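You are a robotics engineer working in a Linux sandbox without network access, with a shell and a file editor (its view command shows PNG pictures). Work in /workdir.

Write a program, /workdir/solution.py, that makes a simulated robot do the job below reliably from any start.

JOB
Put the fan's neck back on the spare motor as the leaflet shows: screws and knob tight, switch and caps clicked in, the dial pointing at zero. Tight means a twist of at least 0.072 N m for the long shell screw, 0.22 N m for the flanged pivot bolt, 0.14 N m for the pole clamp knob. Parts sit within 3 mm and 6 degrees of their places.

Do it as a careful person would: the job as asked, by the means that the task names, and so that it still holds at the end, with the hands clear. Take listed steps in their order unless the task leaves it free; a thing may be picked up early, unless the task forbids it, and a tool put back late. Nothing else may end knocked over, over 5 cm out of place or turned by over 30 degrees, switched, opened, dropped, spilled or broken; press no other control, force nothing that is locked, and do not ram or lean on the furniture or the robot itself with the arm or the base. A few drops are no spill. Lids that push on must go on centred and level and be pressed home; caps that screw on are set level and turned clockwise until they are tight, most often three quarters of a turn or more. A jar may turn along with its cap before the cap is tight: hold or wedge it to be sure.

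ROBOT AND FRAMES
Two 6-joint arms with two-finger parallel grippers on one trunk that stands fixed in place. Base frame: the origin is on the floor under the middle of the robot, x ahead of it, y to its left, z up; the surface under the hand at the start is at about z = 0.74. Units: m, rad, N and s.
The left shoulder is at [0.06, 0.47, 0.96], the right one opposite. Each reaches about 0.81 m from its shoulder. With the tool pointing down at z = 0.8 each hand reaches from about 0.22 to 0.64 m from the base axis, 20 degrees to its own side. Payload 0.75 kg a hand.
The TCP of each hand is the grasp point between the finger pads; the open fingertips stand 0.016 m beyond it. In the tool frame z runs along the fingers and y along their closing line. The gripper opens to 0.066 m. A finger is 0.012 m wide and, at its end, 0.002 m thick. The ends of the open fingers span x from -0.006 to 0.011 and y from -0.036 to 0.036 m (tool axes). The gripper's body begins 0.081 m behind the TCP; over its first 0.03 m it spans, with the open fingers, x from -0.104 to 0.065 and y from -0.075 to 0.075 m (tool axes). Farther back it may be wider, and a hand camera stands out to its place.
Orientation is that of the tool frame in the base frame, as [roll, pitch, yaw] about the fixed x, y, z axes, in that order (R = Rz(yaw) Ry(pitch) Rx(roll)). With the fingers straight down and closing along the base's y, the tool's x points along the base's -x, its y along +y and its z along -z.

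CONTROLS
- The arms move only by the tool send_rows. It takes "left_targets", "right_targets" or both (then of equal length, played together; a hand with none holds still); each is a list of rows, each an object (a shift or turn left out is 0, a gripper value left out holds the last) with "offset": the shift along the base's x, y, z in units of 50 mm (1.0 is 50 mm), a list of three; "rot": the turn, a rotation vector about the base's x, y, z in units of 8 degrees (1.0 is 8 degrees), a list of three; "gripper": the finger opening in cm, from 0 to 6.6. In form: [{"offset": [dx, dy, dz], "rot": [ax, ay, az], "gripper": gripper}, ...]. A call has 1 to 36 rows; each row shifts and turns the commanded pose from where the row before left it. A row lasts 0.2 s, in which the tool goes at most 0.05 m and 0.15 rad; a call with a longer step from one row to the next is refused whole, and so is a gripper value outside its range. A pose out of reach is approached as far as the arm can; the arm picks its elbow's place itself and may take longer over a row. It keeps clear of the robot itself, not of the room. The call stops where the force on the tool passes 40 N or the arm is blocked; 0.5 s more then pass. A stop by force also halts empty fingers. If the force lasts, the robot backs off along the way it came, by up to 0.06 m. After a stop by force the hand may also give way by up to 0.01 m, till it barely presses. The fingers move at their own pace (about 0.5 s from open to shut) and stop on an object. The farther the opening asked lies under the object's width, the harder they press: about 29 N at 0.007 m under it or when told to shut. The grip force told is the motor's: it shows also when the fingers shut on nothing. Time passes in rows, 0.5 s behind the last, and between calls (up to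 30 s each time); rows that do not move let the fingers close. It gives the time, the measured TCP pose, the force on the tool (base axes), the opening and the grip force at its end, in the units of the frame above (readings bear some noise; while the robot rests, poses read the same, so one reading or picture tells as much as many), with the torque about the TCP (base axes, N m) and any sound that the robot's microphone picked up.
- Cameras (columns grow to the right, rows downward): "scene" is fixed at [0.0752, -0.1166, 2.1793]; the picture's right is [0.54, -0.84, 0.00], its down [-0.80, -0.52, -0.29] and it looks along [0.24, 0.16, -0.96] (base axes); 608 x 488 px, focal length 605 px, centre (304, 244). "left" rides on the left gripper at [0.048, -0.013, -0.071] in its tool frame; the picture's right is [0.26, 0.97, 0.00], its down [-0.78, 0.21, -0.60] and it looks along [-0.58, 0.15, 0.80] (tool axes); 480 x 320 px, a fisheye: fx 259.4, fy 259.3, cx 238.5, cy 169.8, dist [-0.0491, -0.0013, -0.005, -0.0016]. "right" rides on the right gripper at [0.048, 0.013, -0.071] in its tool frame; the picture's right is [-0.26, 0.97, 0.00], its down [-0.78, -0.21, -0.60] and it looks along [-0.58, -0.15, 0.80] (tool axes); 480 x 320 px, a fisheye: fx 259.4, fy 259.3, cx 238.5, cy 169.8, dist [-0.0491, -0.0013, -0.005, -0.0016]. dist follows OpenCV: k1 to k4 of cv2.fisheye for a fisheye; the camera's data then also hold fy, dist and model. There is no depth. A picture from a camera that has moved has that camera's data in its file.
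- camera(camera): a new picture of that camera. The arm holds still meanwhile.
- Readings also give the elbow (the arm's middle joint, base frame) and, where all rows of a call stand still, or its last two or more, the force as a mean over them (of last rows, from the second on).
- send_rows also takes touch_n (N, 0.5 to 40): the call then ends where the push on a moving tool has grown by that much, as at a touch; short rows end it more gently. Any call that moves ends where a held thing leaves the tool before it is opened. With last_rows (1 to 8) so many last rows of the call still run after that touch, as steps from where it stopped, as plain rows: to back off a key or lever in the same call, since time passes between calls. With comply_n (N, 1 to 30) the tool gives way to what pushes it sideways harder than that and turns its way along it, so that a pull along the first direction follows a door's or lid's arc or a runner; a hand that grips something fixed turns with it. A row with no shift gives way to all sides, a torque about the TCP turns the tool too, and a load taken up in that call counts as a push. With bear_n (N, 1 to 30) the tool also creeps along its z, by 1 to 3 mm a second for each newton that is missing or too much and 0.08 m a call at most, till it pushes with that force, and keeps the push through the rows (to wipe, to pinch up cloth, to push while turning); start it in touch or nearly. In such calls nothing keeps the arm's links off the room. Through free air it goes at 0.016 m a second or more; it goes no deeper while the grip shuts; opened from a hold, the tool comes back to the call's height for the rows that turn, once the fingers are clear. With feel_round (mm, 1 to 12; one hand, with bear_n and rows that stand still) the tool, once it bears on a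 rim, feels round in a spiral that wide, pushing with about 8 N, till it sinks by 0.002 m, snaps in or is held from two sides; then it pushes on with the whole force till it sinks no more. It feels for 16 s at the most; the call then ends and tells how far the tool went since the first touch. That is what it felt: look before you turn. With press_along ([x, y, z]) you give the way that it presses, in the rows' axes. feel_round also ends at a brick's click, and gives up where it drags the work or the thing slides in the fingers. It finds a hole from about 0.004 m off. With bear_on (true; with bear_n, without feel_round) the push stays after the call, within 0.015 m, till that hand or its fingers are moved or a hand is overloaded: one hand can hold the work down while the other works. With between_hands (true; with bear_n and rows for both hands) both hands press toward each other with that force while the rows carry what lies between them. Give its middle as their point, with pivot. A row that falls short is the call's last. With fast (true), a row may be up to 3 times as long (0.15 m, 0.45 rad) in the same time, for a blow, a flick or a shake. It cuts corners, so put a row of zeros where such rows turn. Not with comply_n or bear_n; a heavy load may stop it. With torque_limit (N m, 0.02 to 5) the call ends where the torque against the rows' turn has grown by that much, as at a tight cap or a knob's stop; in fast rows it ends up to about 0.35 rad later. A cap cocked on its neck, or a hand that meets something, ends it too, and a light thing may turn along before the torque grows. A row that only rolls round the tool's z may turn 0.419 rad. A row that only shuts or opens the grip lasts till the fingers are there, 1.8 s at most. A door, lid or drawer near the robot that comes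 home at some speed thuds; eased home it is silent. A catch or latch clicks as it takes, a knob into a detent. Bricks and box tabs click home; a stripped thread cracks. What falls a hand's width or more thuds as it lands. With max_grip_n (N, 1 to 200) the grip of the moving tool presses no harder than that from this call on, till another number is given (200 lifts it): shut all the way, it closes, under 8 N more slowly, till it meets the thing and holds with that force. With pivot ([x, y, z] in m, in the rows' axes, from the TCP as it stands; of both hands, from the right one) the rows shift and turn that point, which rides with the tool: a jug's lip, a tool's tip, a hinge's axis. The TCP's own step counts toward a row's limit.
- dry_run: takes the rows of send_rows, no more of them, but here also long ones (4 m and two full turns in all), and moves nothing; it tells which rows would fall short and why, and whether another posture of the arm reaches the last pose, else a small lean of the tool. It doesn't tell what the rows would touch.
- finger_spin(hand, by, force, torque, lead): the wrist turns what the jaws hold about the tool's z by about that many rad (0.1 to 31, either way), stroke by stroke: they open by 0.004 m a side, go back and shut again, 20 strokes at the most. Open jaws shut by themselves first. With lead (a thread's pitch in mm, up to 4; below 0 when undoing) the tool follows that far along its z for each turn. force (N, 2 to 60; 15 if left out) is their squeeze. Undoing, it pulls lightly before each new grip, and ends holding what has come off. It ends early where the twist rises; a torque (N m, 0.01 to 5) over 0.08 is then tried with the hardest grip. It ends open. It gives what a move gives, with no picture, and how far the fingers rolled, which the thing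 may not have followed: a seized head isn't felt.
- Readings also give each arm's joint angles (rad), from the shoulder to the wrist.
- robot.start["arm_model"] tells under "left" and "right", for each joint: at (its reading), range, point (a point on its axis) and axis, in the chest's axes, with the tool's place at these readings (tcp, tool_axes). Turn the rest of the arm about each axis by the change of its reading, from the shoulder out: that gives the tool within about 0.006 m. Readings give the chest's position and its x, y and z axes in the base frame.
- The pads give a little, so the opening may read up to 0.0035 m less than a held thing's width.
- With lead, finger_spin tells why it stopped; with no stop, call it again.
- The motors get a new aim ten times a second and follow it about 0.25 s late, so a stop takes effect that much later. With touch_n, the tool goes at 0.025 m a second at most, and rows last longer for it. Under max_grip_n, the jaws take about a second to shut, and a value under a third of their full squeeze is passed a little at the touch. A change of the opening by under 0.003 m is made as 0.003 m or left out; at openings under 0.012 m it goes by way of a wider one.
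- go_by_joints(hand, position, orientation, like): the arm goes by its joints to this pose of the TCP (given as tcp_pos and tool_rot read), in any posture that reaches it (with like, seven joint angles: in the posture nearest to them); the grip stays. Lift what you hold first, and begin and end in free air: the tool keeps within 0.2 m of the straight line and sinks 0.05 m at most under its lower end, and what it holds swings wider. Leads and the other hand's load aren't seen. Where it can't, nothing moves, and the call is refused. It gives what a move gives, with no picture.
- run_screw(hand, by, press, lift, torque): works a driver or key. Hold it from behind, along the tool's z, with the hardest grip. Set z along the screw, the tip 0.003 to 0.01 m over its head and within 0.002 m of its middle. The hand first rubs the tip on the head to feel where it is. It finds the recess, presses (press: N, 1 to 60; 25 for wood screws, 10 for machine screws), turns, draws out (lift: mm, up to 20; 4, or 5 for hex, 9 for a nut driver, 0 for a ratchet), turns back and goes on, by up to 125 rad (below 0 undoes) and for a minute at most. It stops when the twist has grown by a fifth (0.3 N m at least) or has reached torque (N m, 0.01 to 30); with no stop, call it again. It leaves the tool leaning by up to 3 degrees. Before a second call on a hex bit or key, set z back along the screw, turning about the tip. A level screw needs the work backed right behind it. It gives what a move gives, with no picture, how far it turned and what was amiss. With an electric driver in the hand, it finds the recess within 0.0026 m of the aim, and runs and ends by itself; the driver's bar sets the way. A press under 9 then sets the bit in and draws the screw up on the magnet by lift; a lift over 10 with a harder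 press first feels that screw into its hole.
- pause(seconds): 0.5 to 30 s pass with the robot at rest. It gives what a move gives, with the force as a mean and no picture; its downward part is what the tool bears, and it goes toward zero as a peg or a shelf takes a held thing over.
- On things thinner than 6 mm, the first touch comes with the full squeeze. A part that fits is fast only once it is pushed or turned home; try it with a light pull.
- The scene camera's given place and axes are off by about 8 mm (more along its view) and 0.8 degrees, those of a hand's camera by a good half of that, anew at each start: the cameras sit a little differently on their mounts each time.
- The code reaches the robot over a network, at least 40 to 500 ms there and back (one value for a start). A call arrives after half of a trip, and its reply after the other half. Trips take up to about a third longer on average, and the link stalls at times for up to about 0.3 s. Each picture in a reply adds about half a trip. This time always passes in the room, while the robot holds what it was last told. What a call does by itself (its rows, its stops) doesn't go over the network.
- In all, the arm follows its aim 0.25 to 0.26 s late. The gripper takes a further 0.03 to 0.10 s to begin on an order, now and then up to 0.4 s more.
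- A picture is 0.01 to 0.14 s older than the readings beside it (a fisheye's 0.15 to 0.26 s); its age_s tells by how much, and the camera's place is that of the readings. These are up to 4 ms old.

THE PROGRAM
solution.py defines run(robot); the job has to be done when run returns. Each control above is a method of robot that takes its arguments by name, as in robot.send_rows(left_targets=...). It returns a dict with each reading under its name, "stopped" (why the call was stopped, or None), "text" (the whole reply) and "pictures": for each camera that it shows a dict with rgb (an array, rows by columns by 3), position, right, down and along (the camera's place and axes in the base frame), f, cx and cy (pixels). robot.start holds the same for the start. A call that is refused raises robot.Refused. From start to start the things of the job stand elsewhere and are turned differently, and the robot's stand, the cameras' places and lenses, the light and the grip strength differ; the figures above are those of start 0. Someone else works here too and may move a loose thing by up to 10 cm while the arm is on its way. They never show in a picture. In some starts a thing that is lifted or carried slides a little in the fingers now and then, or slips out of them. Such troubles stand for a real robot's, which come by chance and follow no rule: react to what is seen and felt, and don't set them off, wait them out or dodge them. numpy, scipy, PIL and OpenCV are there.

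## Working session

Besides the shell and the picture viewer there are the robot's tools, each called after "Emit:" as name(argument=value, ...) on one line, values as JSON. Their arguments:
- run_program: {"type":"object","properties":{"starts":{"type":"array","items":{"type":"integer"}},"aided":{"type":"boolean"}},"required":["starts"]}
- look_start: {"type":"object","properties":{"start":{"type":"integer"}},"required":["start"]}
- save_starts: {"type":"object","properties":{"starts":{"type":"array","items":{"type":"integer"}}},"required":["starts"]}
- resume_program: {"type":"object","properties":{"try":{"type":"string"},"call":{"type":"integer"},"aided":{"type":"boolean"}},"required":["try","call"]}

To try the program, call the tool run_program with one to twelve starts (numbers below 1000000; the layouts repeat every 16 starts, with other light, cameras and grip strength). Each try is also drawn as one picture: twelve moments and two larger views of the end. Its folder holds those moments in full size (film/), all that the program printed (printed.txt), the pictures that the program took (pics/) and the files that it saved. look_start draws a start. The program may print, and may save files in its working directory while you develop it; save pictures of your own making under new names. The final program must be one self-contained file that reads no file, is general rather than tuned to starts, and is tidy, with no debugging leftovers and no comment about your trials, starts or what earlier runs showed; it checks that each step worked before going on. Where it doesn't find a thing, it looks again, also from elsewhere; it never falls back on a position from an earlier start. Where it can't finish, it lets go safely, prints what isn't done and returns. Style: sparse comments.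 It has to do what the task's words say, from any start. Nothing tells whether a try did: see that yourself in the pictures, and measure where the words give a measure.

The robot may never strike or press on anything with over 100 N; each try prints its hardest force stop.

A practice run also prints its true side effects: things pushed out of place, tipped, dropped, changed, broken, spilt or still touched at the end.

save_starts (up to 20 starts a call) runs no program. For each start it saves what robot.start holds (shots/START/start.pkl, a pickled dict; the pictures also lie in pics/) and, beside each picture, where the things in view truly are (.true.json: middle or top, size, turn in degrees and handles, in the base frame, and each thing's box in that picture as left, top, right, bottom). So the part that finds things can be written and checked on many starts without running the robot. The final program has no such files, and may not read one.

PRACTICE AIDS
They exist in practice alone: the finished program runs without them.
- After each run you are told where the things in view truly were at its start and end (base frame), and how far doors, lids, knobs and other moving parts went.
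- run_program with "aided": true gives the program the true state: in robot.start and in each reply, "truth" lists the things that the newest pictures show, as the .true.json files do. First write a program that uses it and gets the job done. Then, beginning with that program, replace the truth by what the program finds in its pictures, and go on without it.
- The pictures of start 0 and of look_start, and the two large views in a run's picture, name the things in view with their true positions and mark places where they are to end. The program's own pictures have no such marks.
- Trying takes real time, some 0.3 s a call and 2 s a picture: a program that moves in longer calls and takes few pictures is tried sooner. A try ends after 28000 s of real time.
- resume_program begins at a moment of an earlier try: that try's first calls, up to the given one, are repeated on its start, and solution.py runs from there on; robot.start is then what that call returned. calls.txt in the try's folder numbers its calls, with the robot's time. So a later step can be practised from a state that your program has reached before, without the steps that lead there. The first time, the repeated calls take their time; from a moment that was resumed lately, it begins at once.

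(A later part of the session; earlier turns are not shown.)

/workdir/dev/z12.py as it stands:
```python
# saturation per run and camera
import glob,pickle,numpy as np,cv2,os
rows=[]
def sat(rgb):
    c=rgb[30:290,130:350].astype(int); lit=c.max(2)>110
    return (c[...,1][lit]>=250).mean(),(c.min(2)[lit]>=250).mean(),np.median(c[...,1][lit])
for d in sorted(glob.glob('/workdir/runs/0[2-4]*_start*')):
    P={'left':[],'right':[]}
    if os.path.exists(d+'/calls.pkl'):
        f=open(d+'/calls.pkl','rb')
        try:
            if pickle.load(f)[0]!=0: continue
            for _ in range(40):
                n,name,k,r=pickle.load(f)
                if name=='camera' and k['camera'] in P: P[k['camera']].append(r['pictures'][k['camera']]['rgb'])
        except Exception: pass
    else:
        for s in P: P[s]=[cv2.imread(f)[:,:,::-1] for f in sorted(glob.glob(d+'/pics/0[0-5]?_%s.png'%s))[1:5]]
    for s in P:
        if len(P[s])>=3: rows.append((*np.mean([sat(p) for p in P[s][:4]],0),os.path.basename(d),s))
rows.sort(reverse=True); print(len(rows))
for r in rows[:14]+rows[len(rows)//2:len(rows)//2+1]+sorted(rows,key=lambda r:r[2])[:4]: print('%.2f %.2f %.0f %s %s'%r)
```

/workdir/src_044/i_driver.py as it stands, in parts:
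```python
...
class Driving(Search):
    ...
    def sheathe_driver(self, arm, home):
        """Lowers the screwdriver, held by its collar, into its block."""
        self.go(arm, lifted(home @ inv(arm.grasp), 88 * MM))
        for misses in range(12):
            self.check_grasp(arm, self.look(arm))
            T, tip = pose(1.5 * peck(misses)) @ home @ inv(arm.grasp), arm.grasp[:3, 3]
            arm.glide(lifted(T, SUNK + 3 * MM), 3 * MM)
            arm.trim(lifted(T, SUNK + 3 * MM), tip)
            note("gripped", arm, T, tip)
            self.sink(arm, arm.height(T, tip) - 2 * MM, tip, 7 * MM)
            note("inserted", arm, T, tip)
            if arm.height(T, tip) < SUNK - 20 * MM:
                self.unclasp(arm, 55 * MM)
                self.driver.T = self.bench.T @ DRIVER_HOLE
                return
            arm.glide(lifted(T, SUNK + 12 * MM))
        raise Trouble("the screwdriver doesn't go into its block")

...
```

Emit:
save_starts(starts=[1020,1021,1022,1023,1024,1025,1026,1027,1028,1029,1030,1031,1032,1033,1034,1035,1036,1037,1038,1039])

```text
shots/1020: start.pkl, pics/000_scene.true.json, pics/000_right.true.json, pics/000_left.true.json
shots/1021: start.pkl, pics/000_scene.true.json, pics/000_right.true.json, pics/000_left.true.json
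shots/1022: start.pkl, pics/000_scene.true.json, pics/000_right.true.json, pics/000_left.true.json
shots/1023: start.pkl, pics/000_scene.true.json, pics/000_right.true.json, pics/000_left.true.json
shots/1024: start.pkl, pics/000_scene.true.json, pics/000_right.true.json, pics/000_left.true.json
shots/1025: start.pkl, pics/000_scene.true.json, pics/000_right.true.json, pics/000_left.true.json
shots/1026: start.pkl, pics/000_scene.true.json, pics/000_right.true.json, pics/000_left.true.json
shots/1027: start.pkl, pics/000_scene.true.json, pics/000_right.true.json, pics/000_left.true.json
shots/1028: start.pkl, pics/000_scene.true.json, pics/000_right.true.json, pics/000_left.true.json
shots/1029: start.pkl, pics/000_scene.true.json, pics/000_right.true.json, pics/000_left.true.json
shots/1030: start.pkl, pics/000_scene.true.json, pics/000_right.true.json, pics/000_left.true.json
shots/1031: start.pkl, pics/000_scene.true.json, pics/000_right.true.json, pics/000_left.true.json
shots/1032: start.pkl, pics/000_scene.true.json, pics/000_right.true.json, pics/000_left.true.json
shots/1033: start.pkl, pics/000_scene.true.json, pics/000_right.true.json, pics/000_left.true.json
shots/1034: start.pkl, pics/000_scene.true.json, pics/000_right.true.json, pics/000_left.true.json
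shots/1035: start.pkl, pics/000_scene.true.json, pics/000_right.true.json, pics/000_left.true.json
shots/1036: start.pkl, pics/000_scene.true.json, pics/000_right.true.json, pics/000_left.true.json
shots/1037: start.pkl, pics/000_scene.true.json, pics/000_right.true.json, pics/000_left.true.json
shots/1038: start.pkl, pics/000_scene.true.json, pics/000_right.true.json, pics/000_left.true.json
shots/1039: start.pkl, pics/000_scene.true.json, pics/000_right.true.json, pics/000_left.true.json
```

Emit:
save_starts(starts=[1040,1041,1042,1043,1044,1045,1046,1047,1048,1049,1050,1051,1052,1053,1054,1055,1056,1057,1058,1059])

```text
shots/1040: start.pkl, pics/000_scene.true.json, pics/000_right.true.json, pics/000_left.true.json
shots/1041: start.pkl, pics/000_scene.true.json, pics/000_right.true.json, pics/000_left.true.json
shots/1042: start.pkl, pics/000_scene.true.json, pics/000_right.true.json, pics/000_left.true.json
shots/1043: start.pkl, pics/000_scene.true.json, pics/000_right.true.json, pics/000_left.true.json
shots/1044: start.pkl, pics/000_scene.true.json, pics/000_right.true.json, pics/000_left.true.json
shots/1045: start.pkl, pics/000_scene.true.json, pics/000_right.true.json, pics/000_left.true.json
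shots/1046: start.pkl, pics/000_scene.true.json, pics/000_right.true.json, pics/000_left.true.json
shots/1047: start.pkl, pics/000_scene.true.json, pics/000_right.true.json, pics/000_left.true.json
shots/1048: start.pkl, pics/000_scene.true.json, pics/000_right.true.json, pics/000_left.true.json
shots/1049: start.pkl, pics/000_scene.true.json, pics/000_right.true.json, pics/000_left.true.json
shots/1050: start.pkl, pics/000_scene.true.json, pics/000_right.true.json, pics/000_left.true.json
shots/1051: start.pkl, pics/000_scene.true.json, pics/000_right.true.json, pics/000_left.true.json
shots/1052: start.pkl, pics/000_scene.true.json, pics/000_right.true.json, pics/000_left.true.json
shots/1053: start.pkl, pics/000_scene.true.json, pics/000_right.true.json, pics/000_left.true.json
shots/1054: start.pkl, pics/000_scene.true.json, pics/000_right.true.json, pics/000_left.true.json
shots/1055: start.pkl, pics/000_scene.true.json, pics/000_right.true.json, pics/000_left.true.json
shots/1056: start.pkl, pics/000_scene.true.json, pics/000_right.true.json, pics/000_left.true.json
shots/1057: start.pkl, pics/000_scene.true.json, pics/000_right.true.json, pics/000_left.true.json
shots/1058: start.pkl, pics/000_scene.true.json, pics/000_right.true.json, pics/000_left.true.json
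shots/1059: start.pkl, pics/000_scene.true.json, pics/000_right.true.json, pics/000_left.true.json
```

Emit:
save_starts(starts=[1074,1090,1106,1122,1138,1154,1170,1186,1202,1218,1060,1061,1062,1063,1064,1065,1066,1067,1068,1069])

```text
shots/1074: start.pkl, pics/000_scene.true.json, pics/000_right.true.json, pics/000_left.true.json
shots/1090: start.pkl, pics/000_scene.true.json, pics/000_right.true.json, pics/000_left.true.json
shots/1106: start.pkl, pics/000_scene.true.json, pics/000_right.true.json, pics/000_left.true.json
shots/1122: start.pkl, pics/000_scene.true.json, pics/000_right.true.json, pics/000_left.true.json
shots/1138: start.pkl, pics/000_scene.true.json, pics/000_right.true.json, pics/000_left.true.json
shots/1154: start.pkl, pics/000_scene.true.json, pics/000_right.true.json, pics/000_left.true.json
shots/1170: start.pkl, pics/000_scene.true.json, pics/000_right.true.json, pics/000_left.true.json
shots/1186: start.pkl, pics/000_scene.true.json, pics/000_right.true.json, pics/000_left.true.json
shots/1202: start.pkl, pics/000_scene.true.json, pics/000_right.true.json, pics/000_left.true.json
shots/1218: start.pkl, pics/000_scene.true.json, pics/000_right.true.json, pics/000_left.true.json
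shots/1060: start.pkl, pics/000_scene.true.json, pics/000_right.true.json, pics/000_left.true.json
shots/1061: start.pkl, pics/000_scene.true.json, pics/000_right.true.json, pics/000_left.true.json
shots/1062: start.pkl, pics/000_scene.true.json, pics/000_right.true.json, pics/000_left.true.json
shots/1063: start.pkl, pics/000_scene.true.json, pics/000_right.true.json, pics/000_left.true.json
shots/1064: start.pkl, pics/000_scene.true.json, pics/000_right.true.json, pics/000_left.true.json
shots/1065: start.pkl, pics/000_scene.true.json, pics/000_right.true.json, pics/000_left.true.json
shots/1066: start.pkl, pics/000_scene.true.json, pics/000_right.true.json, pics/000_left.true.json
shots/1067: start.pkl, pics/000_scene.true.json, pics/000_right.true.json, pics/000_left.true.json
shots/1068: start.pkl, pics/000_scene.true.json, pics/000_right.true.json, pics/000_left.true.json
shots/1069: start.pkl, pics/000_scene.true.json, pics/000_right.true.json, pics/000_left.true.json
```

```bash
cd /workdir/dev; cat > z13.py <<'E'
import glob,numpy as np,cv2,os
rows=[]
for d in glob.glob('/workdir/shots/*'):
    for s in('left','right'):
        c=cv2.imread(d+'/pics/000_%s.png'%s)[10:130,130:350].astype(int); g=c[...,1]
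        rows.append(((g>=250).mean(),np.median(g),np.percentile(g,90),int(os.path.basename(d)),s))
rows.sort(reverse=True); print(len(rows))
for r in rows[:12]: print('%.2f %.0f %.0f %s %s'%r)
for r in sorted(rows,key=lambda r:r[2])[:6]: print('%.2f %.0f %.0f %s %s'%r)
sel=rows[:8]+sorted(rows,key=lambda r:r[2])[:4]
ims=[cv2.putText(cv2.resize(cv2.imread('/workdir/shots/%d/pics/000_%s.png'%r[3:]),(360,240)),'%d %s'%r[3:],(5,230),0,.7,(0,200,0),2) for r in sel]
cv2.imwrite('/workdir/v/a.png',np.vstack([np.hstack(ims[i:i+4]) for i in (0,4,8)]))
E
python z13.py
```

```text
196
0.78 255 255 306 left
0.06 203 244 1015 right
0.05 208 244 1044 right
0.05 213 245 4 right
0.01 156 191 1040 left
0.01 178 225 1014 right
0.01 168 203 1002 right
0.00 162 195 1015 left
0.00 198 235 1032 right
0.00 198 232 306 right
0.00 180 216 10 left
0.00 129 157 7 left
0.00 100 116 1048 left
0.00 105 122 1218 left
0.00 102 122 1018 right
0.00 108 128 1045 left
0.00 111 132 1090 right
0.00 108 132 1047 left
```

View /workdir/v/a.png

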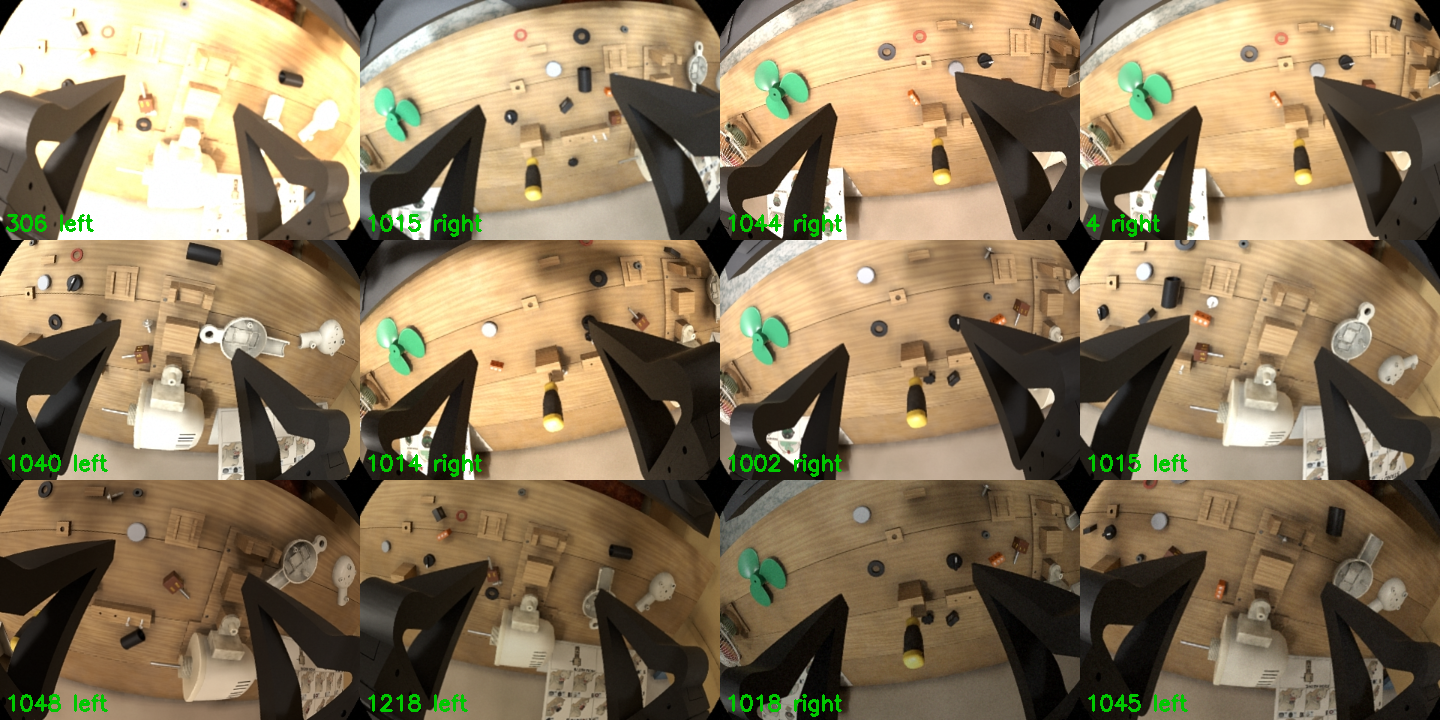

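```bash
cd /workdir/runs/044_start302; ls pics | grep png | sort -n | tail -50 | tr '\n' ' '; echo; tail -420 calls.txt | awk '{k=$4; if(k==p){c++} else {if(p!="") printf "%s%s ", substr(p,1,1), (c>1?c:""); c=1; if(k=="camera") printf "\n[%s %ss] ",$1,$2}; p=k}'
```

```text
1226_right.png 1237_right.png 1252_right.png 1258_right.png 1261_right.png 1267_left.png 1270_left.png 1278_left.png 1282_left.png 1301_left.png 1306_left.png 1423_right.png 1437_right.png 1440_right.png 1443_left.png 1451_left.png 1457_left.png 1469_left.png 1499_left.png 1502_left.png 1505_right.png 1516_right.png 1521_right.png 1537_right.png 1542_left.png 1552_left.png 1556_left.png 1576_left.png 1586_left.png 1589_left.png 1604_left.png 1635_left.png 1638_left.png 1641_left.png 1644_left.png 1655_left.png 1658_left.png 1679_left.png 1682_left.png 1685_left.png 1688_left.png 1699_left.png 1702_left.png 1723_left.png 1726_left.png 1730_left.png 1734_left.png 1744_left.png 1747_left.png 1766_left.png 
s g8 s3 g2 s g6 s3 g2 s g3 s3 g2 s g7 s2 g s4 g s g 
[1358 2106.9s] c s g s g9 s 
[1372 2120.5s] c s g 
[1375 2125.8s] c s g 
[1378 2131.4s] c s g3 s3 
[1386 2141.8s] c s g s g 
[1391 2153.9s] c s g10 
[1403 2164.5s] c s g12 s9 g3 s2 g2 
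[1433 2190.6s] c s g 
[1436 2195.5s] c s g 
[1439 2200.6s] c s g6 s3 
[1450 2212.2s] c s g s g 
[1455 2222.5s] c s g3 s8 g s2 
[1471 2243.3s] c s g s g 
[1476 2255.0s] c s2 g5 s2 
[1486 2264.8s] c s g 
[1489 2268.7s] c s g7 s g2 s7 g 
[1509 2291.1s] c s2 g5 s2 
[1519 2300.7s] c s g 
[1522 2305.7s] c s2 g11 s 
[1537 2319.6s] c s g13 s16 
[1568 2350.2s] c s g 
[1571 2353.3s] c s g 
[1574 2360.5s] c s g 
[1577 2369.5s] c s2 g6 s2 
[1588 2380.5s] c s g 
[1591 2383.9s] c s2 g4 s13 
[1611 2403.6s] c s g 
[1614 2407.4s] c s g 
[1617 2414.8s] c s g 
[1620 2424.3s] c s2 g6 s2 
[1631 2436.0s] c s g 
[1634 2439.4s] c s2 g5 s13 
[1655 2460.1s] c s g 
[1658 2466.2s] c s2 g 
[1662 2478.0s] c s2 g 
[1666 2489.5s] c s2 g5 s2 
[1676 2500.0s] c s g 
[1679 2503.4s] c s2 g13 s2 
[1697 2520.2s] c s g8 s17 
```

View /workdir/runs/044_start302/film.png

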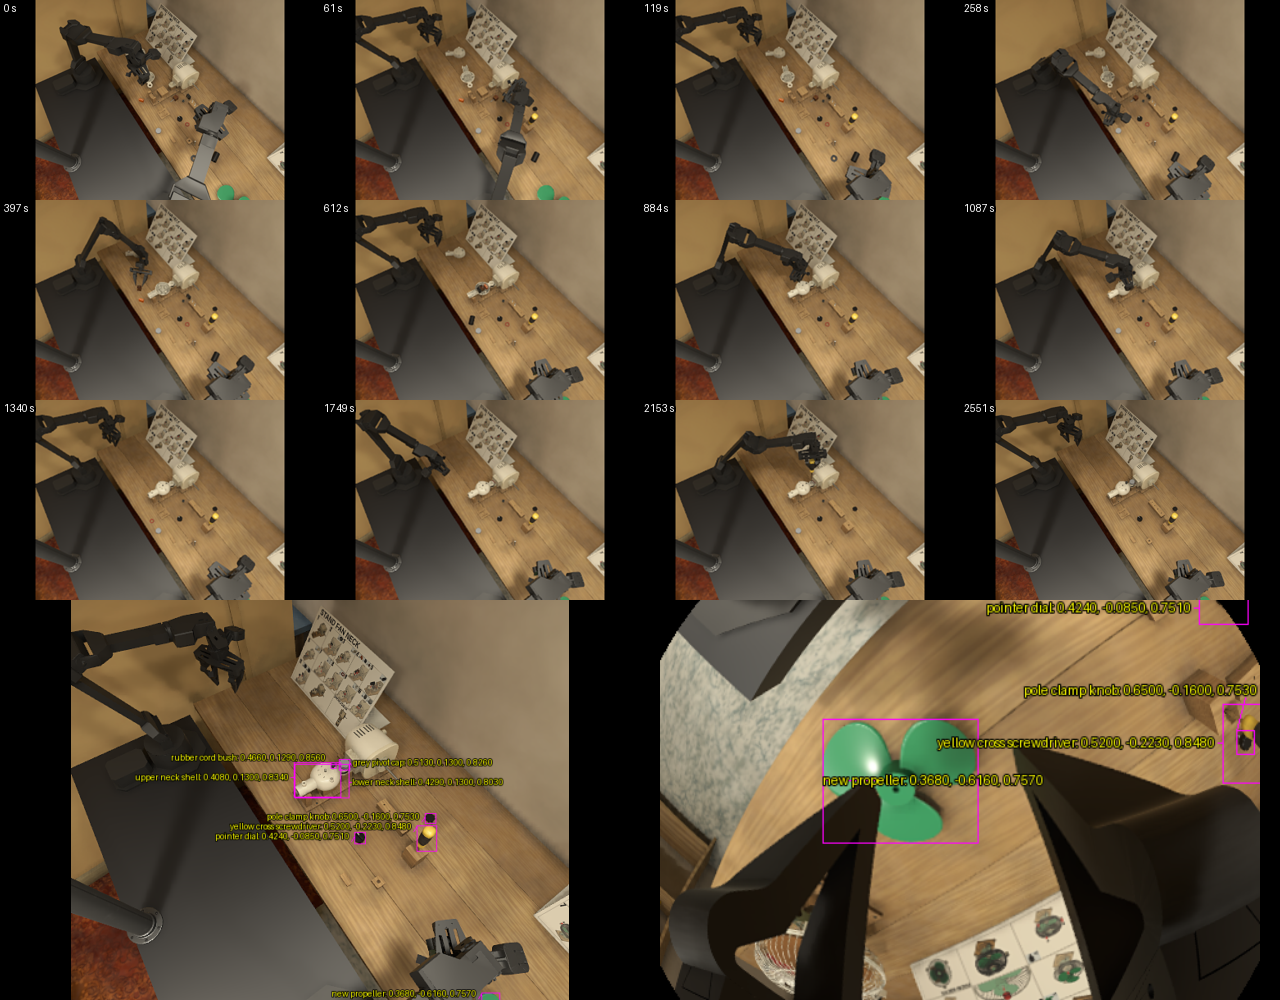

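```bash
cd /workdir/runs/044_start302; python - <<'E'
import cv2,numpy as np
N=[1586,1589,1604,1635,1638,1655,1658,1679,1682,1699,1702,1723,1726,1744,1747,1766]
ims=[cv2.putText(cv2.resize(cv2.imread('pics/%d_left.png'%n)[20:260,110:390],None,fx=1.6,fy=1.6,interpolation=cv2.INTER_CUBIC),str(n),(5,25),0,.8,(0,200,0),2) for n in N]
cv2.imwrite('/workdir/v/a.png',np.vstack([np.hstack(ims[i:i+4]) for i in range(0,16,4)]))
E
cd /workdir; for r in runs/04[0-3]_start*; do echo -n "$(basename $r): "; sed -n '/STEP cap/,/STEP knob/p' $r/log.txt | grep -o "inserted [^ ]*\|heard.*snap" | sed 's/inserted //; s/heard.*/SNAP/' | tr '\n' ' '; echo; done | grep -v ": $"
```

```text
040_start160: -0.3,0.8,0.7 -0.4,0.9,5.4 -0.4,-0.1,1.0 0.3,-0.2,6.4 -0.6,0.3,5.2 0.4,-1.2,1.7 0.0,0.4,1.1 -0.2,0.1,5.6 0.2,-1.3,1.8 -0.8,-1.3,0.4 SNAP -0.9,0.0,-1.8 0.6,-0.0,2.7 SNAP -0.1,-0.0,1.0 
040_start161: 0.3,0.3,0.6 -0.0,-0.4,4.4 -0.5,-0.9,0.4 -0.1,1.1,5.8 1.6,-2.2,40.3 0.4,-1.0,5.1 -0.1,-0.2,1.4 -0.2,0.0,-0.2 1.5,-1.0,22.5 1.0,-1.3,22.3 -0.7,1.3,5.7 1.1,0.2,2.1 0.8,-0.8,5.9 -1.1,-0.1,0.9 SNAP -1.1,-0.1,-0.6 0.9,0.5,2.5 SNAP 0.3,0.6,1.6 
040_start162: -1.1,0.7,0.8 0.5,1.0,4.8 -1.0,0.1,-1.1 0.9,0.0,39.5 0.1,-0.5,4.2 0.1,1.3,5.5 -0.9,-0.8,1.6 -0.3,-0.2,0.7 -0.3,0.4,5.7 -1.3,-0.5,0.4 -0.9,0.6,0.4 SNAP -1.1,0.2,-0.9 0.6,0.4,2.8 SNAP 0.5,0.9,-0.1 
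040_start163: 1.2,-1.2,9.7 2.2,-1.4,10.6 2.0,-1.1,10.2 1.4,-1.0,9.2 0.2,-1.2,2.6 2.1,-1.0,8.1 1.0,-0.7,7.7 1.7,0.1,8.3 2.3,-0.3,8.6 0.3,-0.5,2.5 0.5,-0.4,6.3 0.2,-0.7,5.7 2.0,-0.0,0.1 -0.7,0.8,4.6 -0.6,-0.7,-0.2 -1.4,-1.2,39.6 -0.0,0.1,5.6 0.2,0.7,4.6 0.3,-1.0,1.7 0.4,0.9,0.7 -0.5,-1.1,7.1 1.1,-1.7,1.4 -0.5,0.8,0.9 SNAP -0.1,0.5,0.6 0.7,0.1,2.1 SNAP 0.5,0.3,1.3 
040_start164: -0.6,0.5,0.0 -0.3,0.4,5.5 1.2,-0.1,8.0 -0.0,1.1,5.0 -0.7,1.1,5.3 -0.3,-1.3,1.8 -0.5,0.3,-0.1 -0.0,0.3,6.6 -0.2,-1.6,1.5 0.6,-1.1,6.2 -0.9,0.2,1.3 SNAP -0.8,0.1,0.0 0.4,0.8,1.9 SNAP 0.5,0.3,1.4 
040_start166: 0.2,-1.7,7.2 2.7,-2.0,7.3 -1.0,0.0,0.7 -1.4,-0.5,4.0 0.4,-0.3,-0.2 -1.3,0.5,4.6 2.5,-2.0,15.1 0.2,-1.4,1.6 -1.0,0.3,0.8 -0.6,2.9,16.5 0.3,0.8,24.6 1.1,0.9,25.0 1.1,-1.3,25.2 1.1,1.0,24.2 1.2,-0.8,24.2 1.4,-2.5,24.2 0.2,0.0,23.9 1.8,-1.9,24.4 1.5,-2.1,24.0 1.1,-0.2,24.3 0.9,-1.5,24.2 0.1,0.4,22.4 -1.8,0.2,6.4 -1.1,-1.5,2.0 -0.9,-0.2,1.3 SNAP -0.9,-0.2,-0.3 0.8,0.3,2.4 SNAP -0.2,0.2,0.7 
040_start167: -0.6,-0.2,0.3 -1.1,1.8,4.8 -0.2,-0.8,-0.6 -1.0,0.4,5.4 -0.8,-0.0,5.1 -0.7,-1.2,1.9 -0.2,0.8,0.3 -0.8,0.2,6.2 -1.5,-0.2,1.1 -0.8,0.6,4.3 -1.3,-0.6,1.0 SNAP -1.2,-0.6,-1.2 -1.1,0.7,2.3 -3.5,1.3,-2.8 SNAP 1.8,-1.3,1.3 
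040_start168: -0.4,-0.3,-0.2 -0.8,0.7,3.3 0.4,-0.1,8.3 -0.1,0.5,5.0 1.9,0.2,14.9 -0.0,-0.1,5.1 0.4,-0.8,2.0 1.2,0.9,-0.2 0.5,-1.2,23.0 1.9,-0.1,22.8 0.7,-0.6,21.5 -0.9,0.3,5.5 -0.5,-1.5,0.7 -0.7,-0.4,1.4 SNAP -1.3,-0.5,-1.6 0.5,-0.2,1.6 SNAP 0.3,-0.1,-0.5 
040_start169: 1.2,0.6,0.1 -1.2,1.8,5.6 -1.9,1.5,-0.9 0.3,0.1,5.4 -1.2,1.0,4.7 -0.4,1.1,49.0 -1.7,-2.3,0.6 -0.8,0.5,-0.2 1.1,0.4,23.3 -0.6,-0.4,22.0 -0.8,-0.6,21.7 1.9,-0.0,22.1 -0.1,0.9,5.8 0.7,-0.6,2.1 -0.9,-0.8,0.7 SNAP -1.1,-0.1,-1.1 0.1,0.3,2.5 SNAP -0.1,0.3,0.6 
040_start172: -0.1,0.9,0.0 -1.7,-0.8,7.9 -0.9,1.3,5.1 3.1,1.4,40.4 1.3,0.3,42.2 1.6,-0.3,41.7 3.1,-0.9,41.9 2.8,-0.8,41.9 1.7,-0.3,40.6 0.7,-1.4,40.2 4.7,-0.1,39.7 0.3,-1.2,40.4 2.6,0.2,36.7 3.4,-0.2,39.0 1.9,1.6,5.2 1.9,0.0,37.6 1.7,0.6,39.1 0.9,2.3,36.6 2.7,5.5,10.8 -1.8,2.8,5.3 1.2,-2.9,23.7 1.2,-3.4,19.7 -2.8,-5.5,18.8 -0.9,-6.8,17.5 1.5,-1.2,2.3 0.6,0.6,-0.5 0.1,-0.3,6.2 0.5,2.2,48.8 -0.0,-0.4,1.9 3.0,-0.3,10.6 2.6,-0.8,11.3 2.0,-0.5,11.4 1.4,-0.8,11.5 1.9,-0.3,11.5 1.9,-0.9,12.1 2.2,-0.9,11.7 2.4,0.9,11.0 0.7,-0.5,11.1 3.4,-1.3,11.9 0.8,-0.6,11.6 2.6,-0.6,11.2 3.8,0.7,10.2 1.3,-0.6,11.3 2.7,-0.9,11.6 1.9,0.1,11.6 1.6,-0.3,12.1 2.0,-1.0,11.8 1.6,-0.3,11.7 1.0,-0.6,11.8 1.9,0.2,11.8 1.1,-0.9,11.4 2.5,-1.0,11.9 1.2,-0.2,11.8 1.8,-0.7,10.9 2.7,0.2,10.7 1.2,-2.2,10.9 2.7,-1.3,10.7 2.7,-0.4,11.8 0.8,-1.2,12.0 2.2,-0.5,12.7 0.9,-1.4,10.7 1.2,0.3,11.2 1.4,-0.1,11.8 1.4,-0.9,10.9 1.9,-0.5,11.2 3.0,0.1,11.0 2.0,-0.8,11.7 1.8,0.4,11.7 1.9,-0.5,11.4 1.9,-0.9,11.8 2.5,-0.2,11.3 1.7,-0.8,10.7 4.3,-0.0,11.2 1.8,-0.6,11.1 1.3,-1.5,11.5 3.9,0.7,10.8 1.5,-0.7,11.3 2.1,-0.6,11.3 2.5,-1.8,11.1 2.5,-0.8,11.1 2.7,0.4,11.3 1.5,-0.5,11.3 1.7,-0.6,11.3 
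040_start173: -0.2,0.2,1.3 -0.6,1.3,4.7 1.2,-0.8,-0.6 -0.4,-1.2,5.1 -1.1,-1.0,5.2 0.2,-1.5,1.2 -0.5,0.7,-1.1 0.2,-1.4,1.9 -0.1,1.0,-0.0 SNAP -0.5,0.8,-1.7 -0.4,-1.3,5.5 SNAP -3.4,1.3,-4.9 
041_start170: 1.9,-1.7,8.2 -2.2,-3.7,11.1 -1.4,-2.0,2.1 -0.4,0.7,5.0 0.1,-0.2,0.8 -0.5,-0.5,4.5 0.1,-0.2,5.3 -0.1,-2.0,1.2 0.4,0.9,-0.7 1.7,-1.0,21.1 0.2,1.7,11.8 -0.2,1.0,49.3 -0.7,0.5,49.4 -0.7,0.4,2.3 0.2,-1.1,1.9 SNAP -0.4,-2.1,-3.6 2.1,-3.0,4.6 -1.0,0.2,-3.9 SNAP 2.4,-0.4,1.4 
041_start171: 0.0,0.3,0.4 -0.9,0.7,5.3 -1.1,-0.7,-0.4 1.0,-0.0,4.9 0.5,-2.2,40.1 0.2,0.9,4.7 -1.3,-2.4,-0.0 -0.1,0.7,0.5 -0.7,0.6,12.1 -0.1,-1.2,1.0 1.1,0.5,6.2 -0.5,-0.0,4.5 -1.1,0.8,0.4 SNAP -1.4,1.0,-1.0 0.2,0.2,2.5 SNAP 0.0,0.3,1.5 
041_start174: -0.2,0.5,-0.3 -1.0,0.7,5.1 -0.5,-0.7,-0.7 2.8,0.1,39.3 0.7,-0.4,6.2 0.4,-0.9,40.2 2.9,-0.7,40.7 0.4,2.0,5.2 -0.1,-0.6,0.7 -0.1,-0.6,0.2 2.3,-0.3,23.4 -0.4,0.3,12.3 -0.2,-0.5,2.6 0.6,-0.1,1.4 SNAP 0.4,0.2,0.6 1.2,-1.0,3.6 SNAP 0.7,-0.1,1.6 
041_start175: 1.7,-2.0,8.9 1.1,-0.8,9.3 1.1,-1.0,8.6 1.6,-1.1,9.3 1.0,-0.4,8.6 1.7,-2.0,9.6 1.7,-1.5,8.9 1.4,-0.7,8.7 1.4,-0.2,9.0 -0.3,-1.8,3.2 1.1,-1.3,8.3 -1.2,-1.0,-0.1 -1.3,2.3,4.2 -1.4,2.1,-0.1 1.4,-0.5,15.0 2.7,-1.0,14.0 2.2,-1.1,14.9 -1.1,1.0,4.7 0.7,-1.3,2.2 0.2,0.7,-0.1 -1.8,0.6,11.4 -0.5,0.2,1.1 -0.9,-0.3,1.8 SNAP -1.1,-0.1,0.8 -0.1,0.1,3.4 SNAP 1.0,0.3,1.3 
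041_start176: 0.1,0.2,2.7 -1.7,-0.2,1.4 -2.0,-0.1,8.8 -1.1,-0.2,-0.1 0.1,-0.8,14.8 0.0,-0.1,6.4 -0.3,-1.3,2.2 0.3,0.7,-0.6 -1.4,1.9,12.3 -0.4,-0.6,2.3 -1.3,0.1,1.4 SNAP -1.7,-0.1,0.2 2.9,-1.5,4.3 SNAP -0.0,0.3,-1.0 
041_start188: -0.1,1.5,0.3 -0.4,1.1,5.4 1.3,0.5,1.5 0.9,0.1,13.7 -0.9,0.3,5.3 0.4,-2.3,1.5 0.8,0.1,-0.1 -0.4,1.3,-2.9 -0.2,0.6,12.2 0.0,-0.9,2.1 -1.5,-0.7,-1.9 -6.6,2.7,-20.1 -1.1,0.4,-3.2 -5.3,3.2,-20.4 -0.1,0.5,-2.5 -5.4,2.9,-18.6 -0.9,0.3,-1.6 -6.6,4.9,-19.2 -1.9,-0.2,-2.2 -7.9,2.8,-22.4 -1.8,1.6,-2.9 -5.5,6.2,-19.6 -0.1,0.3,-2.3 -4.6,2.9,-22.7 -0.9,0.8,-1.0 -5.4,4.1,-17.9 0.6,2.2,-2.8 -3.3,5.2,-20.6 -1.7,1.4,-2.9 -5.8,5.5,-20.2 -0.8,1.0,-1.6 -5.7,4.4,-20.1 0.2,-0.5,2.0 SNAP 0.4,0.4,1.4 
041_start189: -0.2,-0.1,1.0 0.2,-3.4,4.6 -1.2,0.1,-1.6 1.0,-1.2,5.1 0.3,-0.1,5.0 -0.4,-3.2,1.2 -0.4,-0.2,-0.7 -0.3,-2.7,10.0 -1.2,-1.9,1.4 1.1,3.1,5.5 1.1,1.8,6.6 0.1,0.9,5.1 -1.1,0.6,4.0 SNAP -1.4,-0.1,-0.1 1.0,0.2,1.6 SNAP 0.0,-1.1,1.0 
041_start229: 0.1,-1.0,-0.3 -0.3,1.7,5.6 0.1,1.2,0.5 1.2,-0.4,39.1 0.0,-1.8,15.0 -0.0,2.4,4.7 -1.3,-1.3,1.7 -0.5,0.5,0.3 -0.4,0.7,12.4 1.8,0.6,49.5 0.5,-1.0,1.8 0.2,-0.2,4.2 0.1,-0.2,3.9 SNAP -0.8,-0.3,-1.4 0.9,0.0,2.6 SNAP 0.7,0.0,0.6 
042_start183: -0.1,0.5,0.7 -1.2,2.1,4.4 -1.0,0.9,-0.5 -1.1,0.1,4.0 -0.2,1.2,4.7 -0.7,0.2,1.6 0.2,0.0,0.3 -0.3,0.2,22.6 0.8,-0.1,23.6 0.3,0.4,23.2 0.4,0.5,22.8 -0.9,0.3,10.0 0.4,-1.0,1.3 -1.2,-0.5,1.0 SNAP -1.0,-1.1,0.2 0.2,0.0,2.6 SNAP 0.1,-0.3,1.9 
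042_start184: -0.5,0.8,-0.9 -1.2,0.5,3.4 -0.5,0.8,-0.4 0.3,-1.5,5.4 -0.5,0.4,5.6 -0.4,-0.3,2.2 0.7,-0.4,-0.1 -1.8,0.3,12.4 0.9,-2.1,2.3 -1.3,-0.8,1.5 SNAP -1.3,-0.3,-0.5 0.3,0.3,1.9 SNAP -0.3,-0.1,1.6 
042_start185: 0.9,-1.4,1.0 -1.2,0.8,3.8 -0.1,1.6,-0.6 -0.7,-0.4,5.4 -1.0,1.0,5.5 -1.4,0.0,1.3 -0.3,0.1,0.2 0.5,-0.5,23.4 0.1,-1.2,22.9 0.2,0.5,12.6 -1.3,-1.6,1.0 0.4,-1.5,5.1 1.1,-2.9,6.3 -0.6,-0.5,4.1 SNAP -0.7,0.8,-0.6 0.6,0.2,2.6 SNAP 0.2,0.4,0.8 
042_start186: -1.6,0.2,1.2 0.5,2.3,5.5 -0.1,1.8,-0.9 1.6,0.8,6.8 -0.3,1.0,40.8 0.3,-3.5,5.1 1.1,2.0,48.7 0.2,-1.1,1.5 -0.3,0.7,-0.8 0.2,0.9,11.2 0.4,-0.9,0.8 -0.8,-0.2,0.5 SNAP -0.9,-0.1,-0.3 0.0,0.4,2.5 SNAP 0.2,0.7,1.4 
042_start187: 0.0,0.4,5.2 1.1,-0.9,7.9 0.1,-0.4,1.9 1.3,-1.0,6.2 -1.1,0.6,4.5 -0.9,0.6,-0.5 -0.6,2.0,4.0 -1.1,-0.9,40.1 0.6,-2.1,40.1 1.3,1.0,14.4 0.2,-0.4,41.0 1.0,0.2,6.0 0.9,-0.5,1.5 -0.6,-0.1,0.6 -0.9,0.5,12.2 -1.0,2.5,49.2 1.1,2.1,49.2 -0.2,-2.3,1.8 -0.8,0.3,0.3 SNAP -0.9,-0.5,-0.6 0.6,-0.3,2.1 SNAP 0.7,-0.1,1.3 
042_start190: 0.2,1.5,0.8 -2.0,-0.7,8.4 3.8,-3.3,11.1 -1.5,3.1,-1.7 0.4,-0.2,5.5 1.3,-2.0,40.1 1.7,-2.1,15.1 -0.4,-1.5,2.0 0.5,-0.3,0.3 0.2,1.3,12.6 -0.9,-1.4,2.4 0.4,0.6,6.5 -0.0,-0.8,2.2 SNAP -0.5,-0.2,0.4 0.3,-0.2,2.8 SNAP 0.3,0.5,1.4 
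042_start191: -0.8,1.7,-0.1 -0.2,1.1,5.4 -0.5,1.6,0.0 0.2,-0.0,5.5 2.7,-0.3,14.5 1.0,0.4,49.8 0.4,-1.2,1.3 -0.3,0.3,-0.0 -0.9,1.2,11.9 -1.1,-0.7,1.9 0.1,-0.5,1.3 SNAP -0.7,-0.5,-0.1 0.4,0.6,1.6 SNAP 0.8,0.2,1.5 
042_start192: -0.6,0.2,0.2 -0.9,1.7,4.9 -0.3,0.0,-0.1 0.6,1.0,5.4 1.9,0.1,5.9 0.3,0.5,2.4 3.4,0.3,3.6 -0.2,-0.2,-0.5 -0.2,-0.1,12.5 -1.2,-0.5,0.9 -0.9,-0.3,1.6 SNAP -1.1,-0.1,0.6 0.9,0.2,2.6 SNAP 0.5,1.0,0.6 
042_start194: -0.1,0.4,0.4 -2.4,1.0,7.3 -0.8,0.3,-0.9 0.3,-0.0,5.1 1.1,-0.5,5.2 -0.8,-1.0,1.0 -0.4,0.8,-0.4 -0.2,0.5,11.1 -0.7,-2.4,0.9 -0.8,-0.0,0.6 SNAP -1.5,-0.1,0.2 0.2,-0.4,2.2 SNAP 0.0,-0.1,0.6 
042_start195: -0.3,-0.0,1.3 -0.3,-0.3,5.0 -1.3,0.1,2.6 -1.2,1.3,5.2 -0.1,-0.3,5.0 -1.2,0.9,1.3 -0.8,0.8,0.3 0.2,0.2,22.6 -0.0,-0.8,22.4 0.1,0.9,22.6 0.8,0.1,22.4 1.1,-0.4,22.6 
042_start204: -0.3,0.1,0.2 -0.3,0.3,5.3 0.0,0.1,-0.2 -0.6,0.3,5.4 -0.1,-0.5,7.5 -0.8,-1.1,1.6 -0.4,0.6,0.2 0.4,-0.4,12.6 -0.4,-0.1,1.1 -1.2,-0.6,0.3 SNAP -1.1,-0.7,-0.0 -0.0,0.1,2.5 SNAP 0.2,-0.1,1.2 
043_start193: -0.2,-0.0,0.4 0.9,-0.1,5.4 -1.9,1.8,-1.1 0.6,-0.2,5.5 0.4,-0.3,3.5 -0.4,-2.0,1.3 -1.4,1.0,2.1 -0.8,0.6,11.3 -0.3,-2.5,1.5 -0.1,-0.1,0.6 SNAP -0.4,0.2,-1.0 1.4,-1.4,4.6 SNAP 0.4,-0.2,-3.6 
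043_start198: -1.0,0.4,0.9 0.5,1.4,4.8 0.7,0.4,0.4 -0.8,-0.2,4.8 0.5,-0.6,5.1 0.1,-1.4,-0.2 -0.4,0.3,0.0 -0.1,1.1,12.0 -1.2,-1.4,2.5 -0.2,0.1,1.3 SNAP -0.4,-0.3,-0.3 0.5,0.2,2.8 SNAP -0.0,0.0,1.8 
043_start199: -0.3,0.7,-0.0 -2.7,1.9,8.1 -1.3,0.2,-0.7 1.1,-0.5,4.5 -0.0,1.3,5.5 -0.3,-1.5,2.4 -0.8,0.6,-0.5 -0.2,0.2,23.7 -0.8,0.3,24.4 1.3,-0.1,24.3 2.2,-1.1,12.3 -0.5,-1.1,1.6 -1.0,0.3,-0.2 SNAP -0.5,-0.4,-0.5 -0.8,0.6,1.7 SNAP 0.5,0.3,1.4 
043_start202: -1.4,0.9,-0.7 0.5,1.7,5.1 0.8,0.1,8.0 0.3,-2.2,5.6 -0.2,1.0,5.3 0.9,-1.8,1.8 0.7,1.1,-0.0 -0.7,1.3,11.5 -0.2,-1.1,1.0 -0.6,0.3,4.9 -1.5,-1.0,0.7 SNAP -1.4,-1.2,-0.6 0.8,0.2,1.7 SNAP 0.3,0.7,1.3 
043_start205: 0.3,-0.1,0.2 -1.0,2.6,4.7 -0.8,0.6,-0.9 0.0,-0.8,4.6 -1.9,-2.5,5.2 0.1,-1.5,1.3 0.2,-0.2,-0.3 -0.0,-1.0,12.5 1.3,0.2,49.4 -0.7,-1.4,1.6 1.0,1.6,7.3 1.4,1.5,8.2 0.7,1.7,8.9 0.8,0.8,8.7 0.7,1.0,9.2 1.5,0.8,10.9 2.1,1.9,9.7 0.2,0.6,7.9 1.3,1.2,7.9 0.9,1.6,8.4 -1.9,1.3,8.3 0.8,0.3,9.0 0.5,0.2,0.9 SNAP 1.0,0.7,0.4 0.3,-0.2,2.2 SNAP 1.0,0.0,0.8 
043_start206: -0.1,1.2,0.3 -0.8,0.7,5.2 -0.8,-0.3,2.9 1.7,-1.1,35.3 1.7,0.5,7.0 0.7,-1.7,14.5 0.5,0.9,2.1 0.4,-0.2,-0.4 -0.9,1.3,12.3 -1.3,0.2,1.7 -0.1,-0.7,1.1 SNAP -0.2,-1.2,-0.5 0.2,0.8,1.7 SNAP 0.0,0.4,0.9 
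043_start211: -0.1,-0.1,0.7 -0.8,-0.5,4.4 -1.0,0.5,-0.1 -0.5,1.2,5.1 0.8,-1.3,5.3 -1.5,-0.4,1.2 -1.1,0.4,-0.0 -0.0,0.2,12.2 -0.5,-1.7,2.6 0.5,-1.1,5.6 -0.6,0.0,0.9 SNAP -1.4,-0.6,0.1 -0.6,0.5,1.8 SNAP -0.3,0.3,0.5 
043_start222: -1.0,0.6,0.4 0.0,-0.7,4.5 -1.1,-0.1,0.1 -0.8,2.0,4.5 2.0,-1.7,14.4 0.4,-0.7,5.1 0.1,-1.1,1.4 -0.4,-0.0,0.3 0.1,0.6,11.6 0.9,-0.3,2.4 -0.2,0.3,0.1 SNAP -0.1,0.8,-0.1 -0.7,1.3,2.2 SNAP 0.0,0.5,1.3 
043_start227: 1.4,-1.2,6.5 -1.0,0.2,-0.2 -0.8,-0.0,5.1 -0.3,0.8,0.6 -1.3,0.3,5.2 -1.2,0.6,39.3 0.6,-1.7,39.5 -1.5,1.9,4.0 -1.3,-1.1,0.4 0.1,0.8,0.7 -1.5,1.6,11.3 0.6,-1.6,0.9 0.2,0.2,3.9 SNAP -0.8,0.1,-1.9 0.1,0.7,1.8 SNAP -0.2,0.9,0.6 
043_start236: -0.5,0.8,-0.1 -0.7,0.7,4.0 0.3,0.3,0.9 0.1,-0.8,5.4 -0.5,0.5,5.6 0.8,-1.8,1.8 0.1,-0.6,2.9 -1.0,0.6,0.2 0.5,-0.2,23.9 -0.7,-0.6,23.0 2.1,-0.2,23.7 0.1,-0.4,23.6 1.8,-0.1,23.9 0.9,-1.9,12.4 -1.5,-0.4,2.4 1.1,-0.9,7.4 -0.9,-0.1,5.7 0.5,-0.4,5.8 -0.3,-1.0,6.0 -0.4,0.0,0.9 SNAP -1.1,0.4,-0.2 -0.3,0.4,1.0 SNAP 0.0,0.3,0.6 
043_start245: -0.5,0.5,3.6 0.1,-0.3,-0.1 -0.8,0.3,4.4 -2.0,1.3,-1.0 -0.9,-1.4,39.4 -0.3,0.6,4.9 -1.6,1.2,4.7 1.2,1.2,49.7 -0.2,-0.8,1.3 0.8,-0.2,0.4 -1.6,-0.2,11.6 -0.5,-1.9,1.5 -0.4,-0.2,4.4 -0.3,-0.1,1.0 SNAP -0.9,0.4,-0.6 0.6,0.4,1.3 SNAP 0.2,0.4,0.1 
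043_start252: 0.7,-0.2,0.6 0.1,0.1,3.6 0.5,-0.9,-1.4 -0.3,-0.4,5.4 0.9,-0.4,5.2 0.8,-1.6,0.9 0.6,0.1,0.0 0.2,-0.3,22.8 -1.4,0.1,11.9 0.5,1.4,49.2 0.1,-1.7,2.3 0.2,-1.6,3.5 SNAP -1.0,-1.4,-1.6 0.3,0.3,1.5 SNAP -0.1,0.4,0.7 
```

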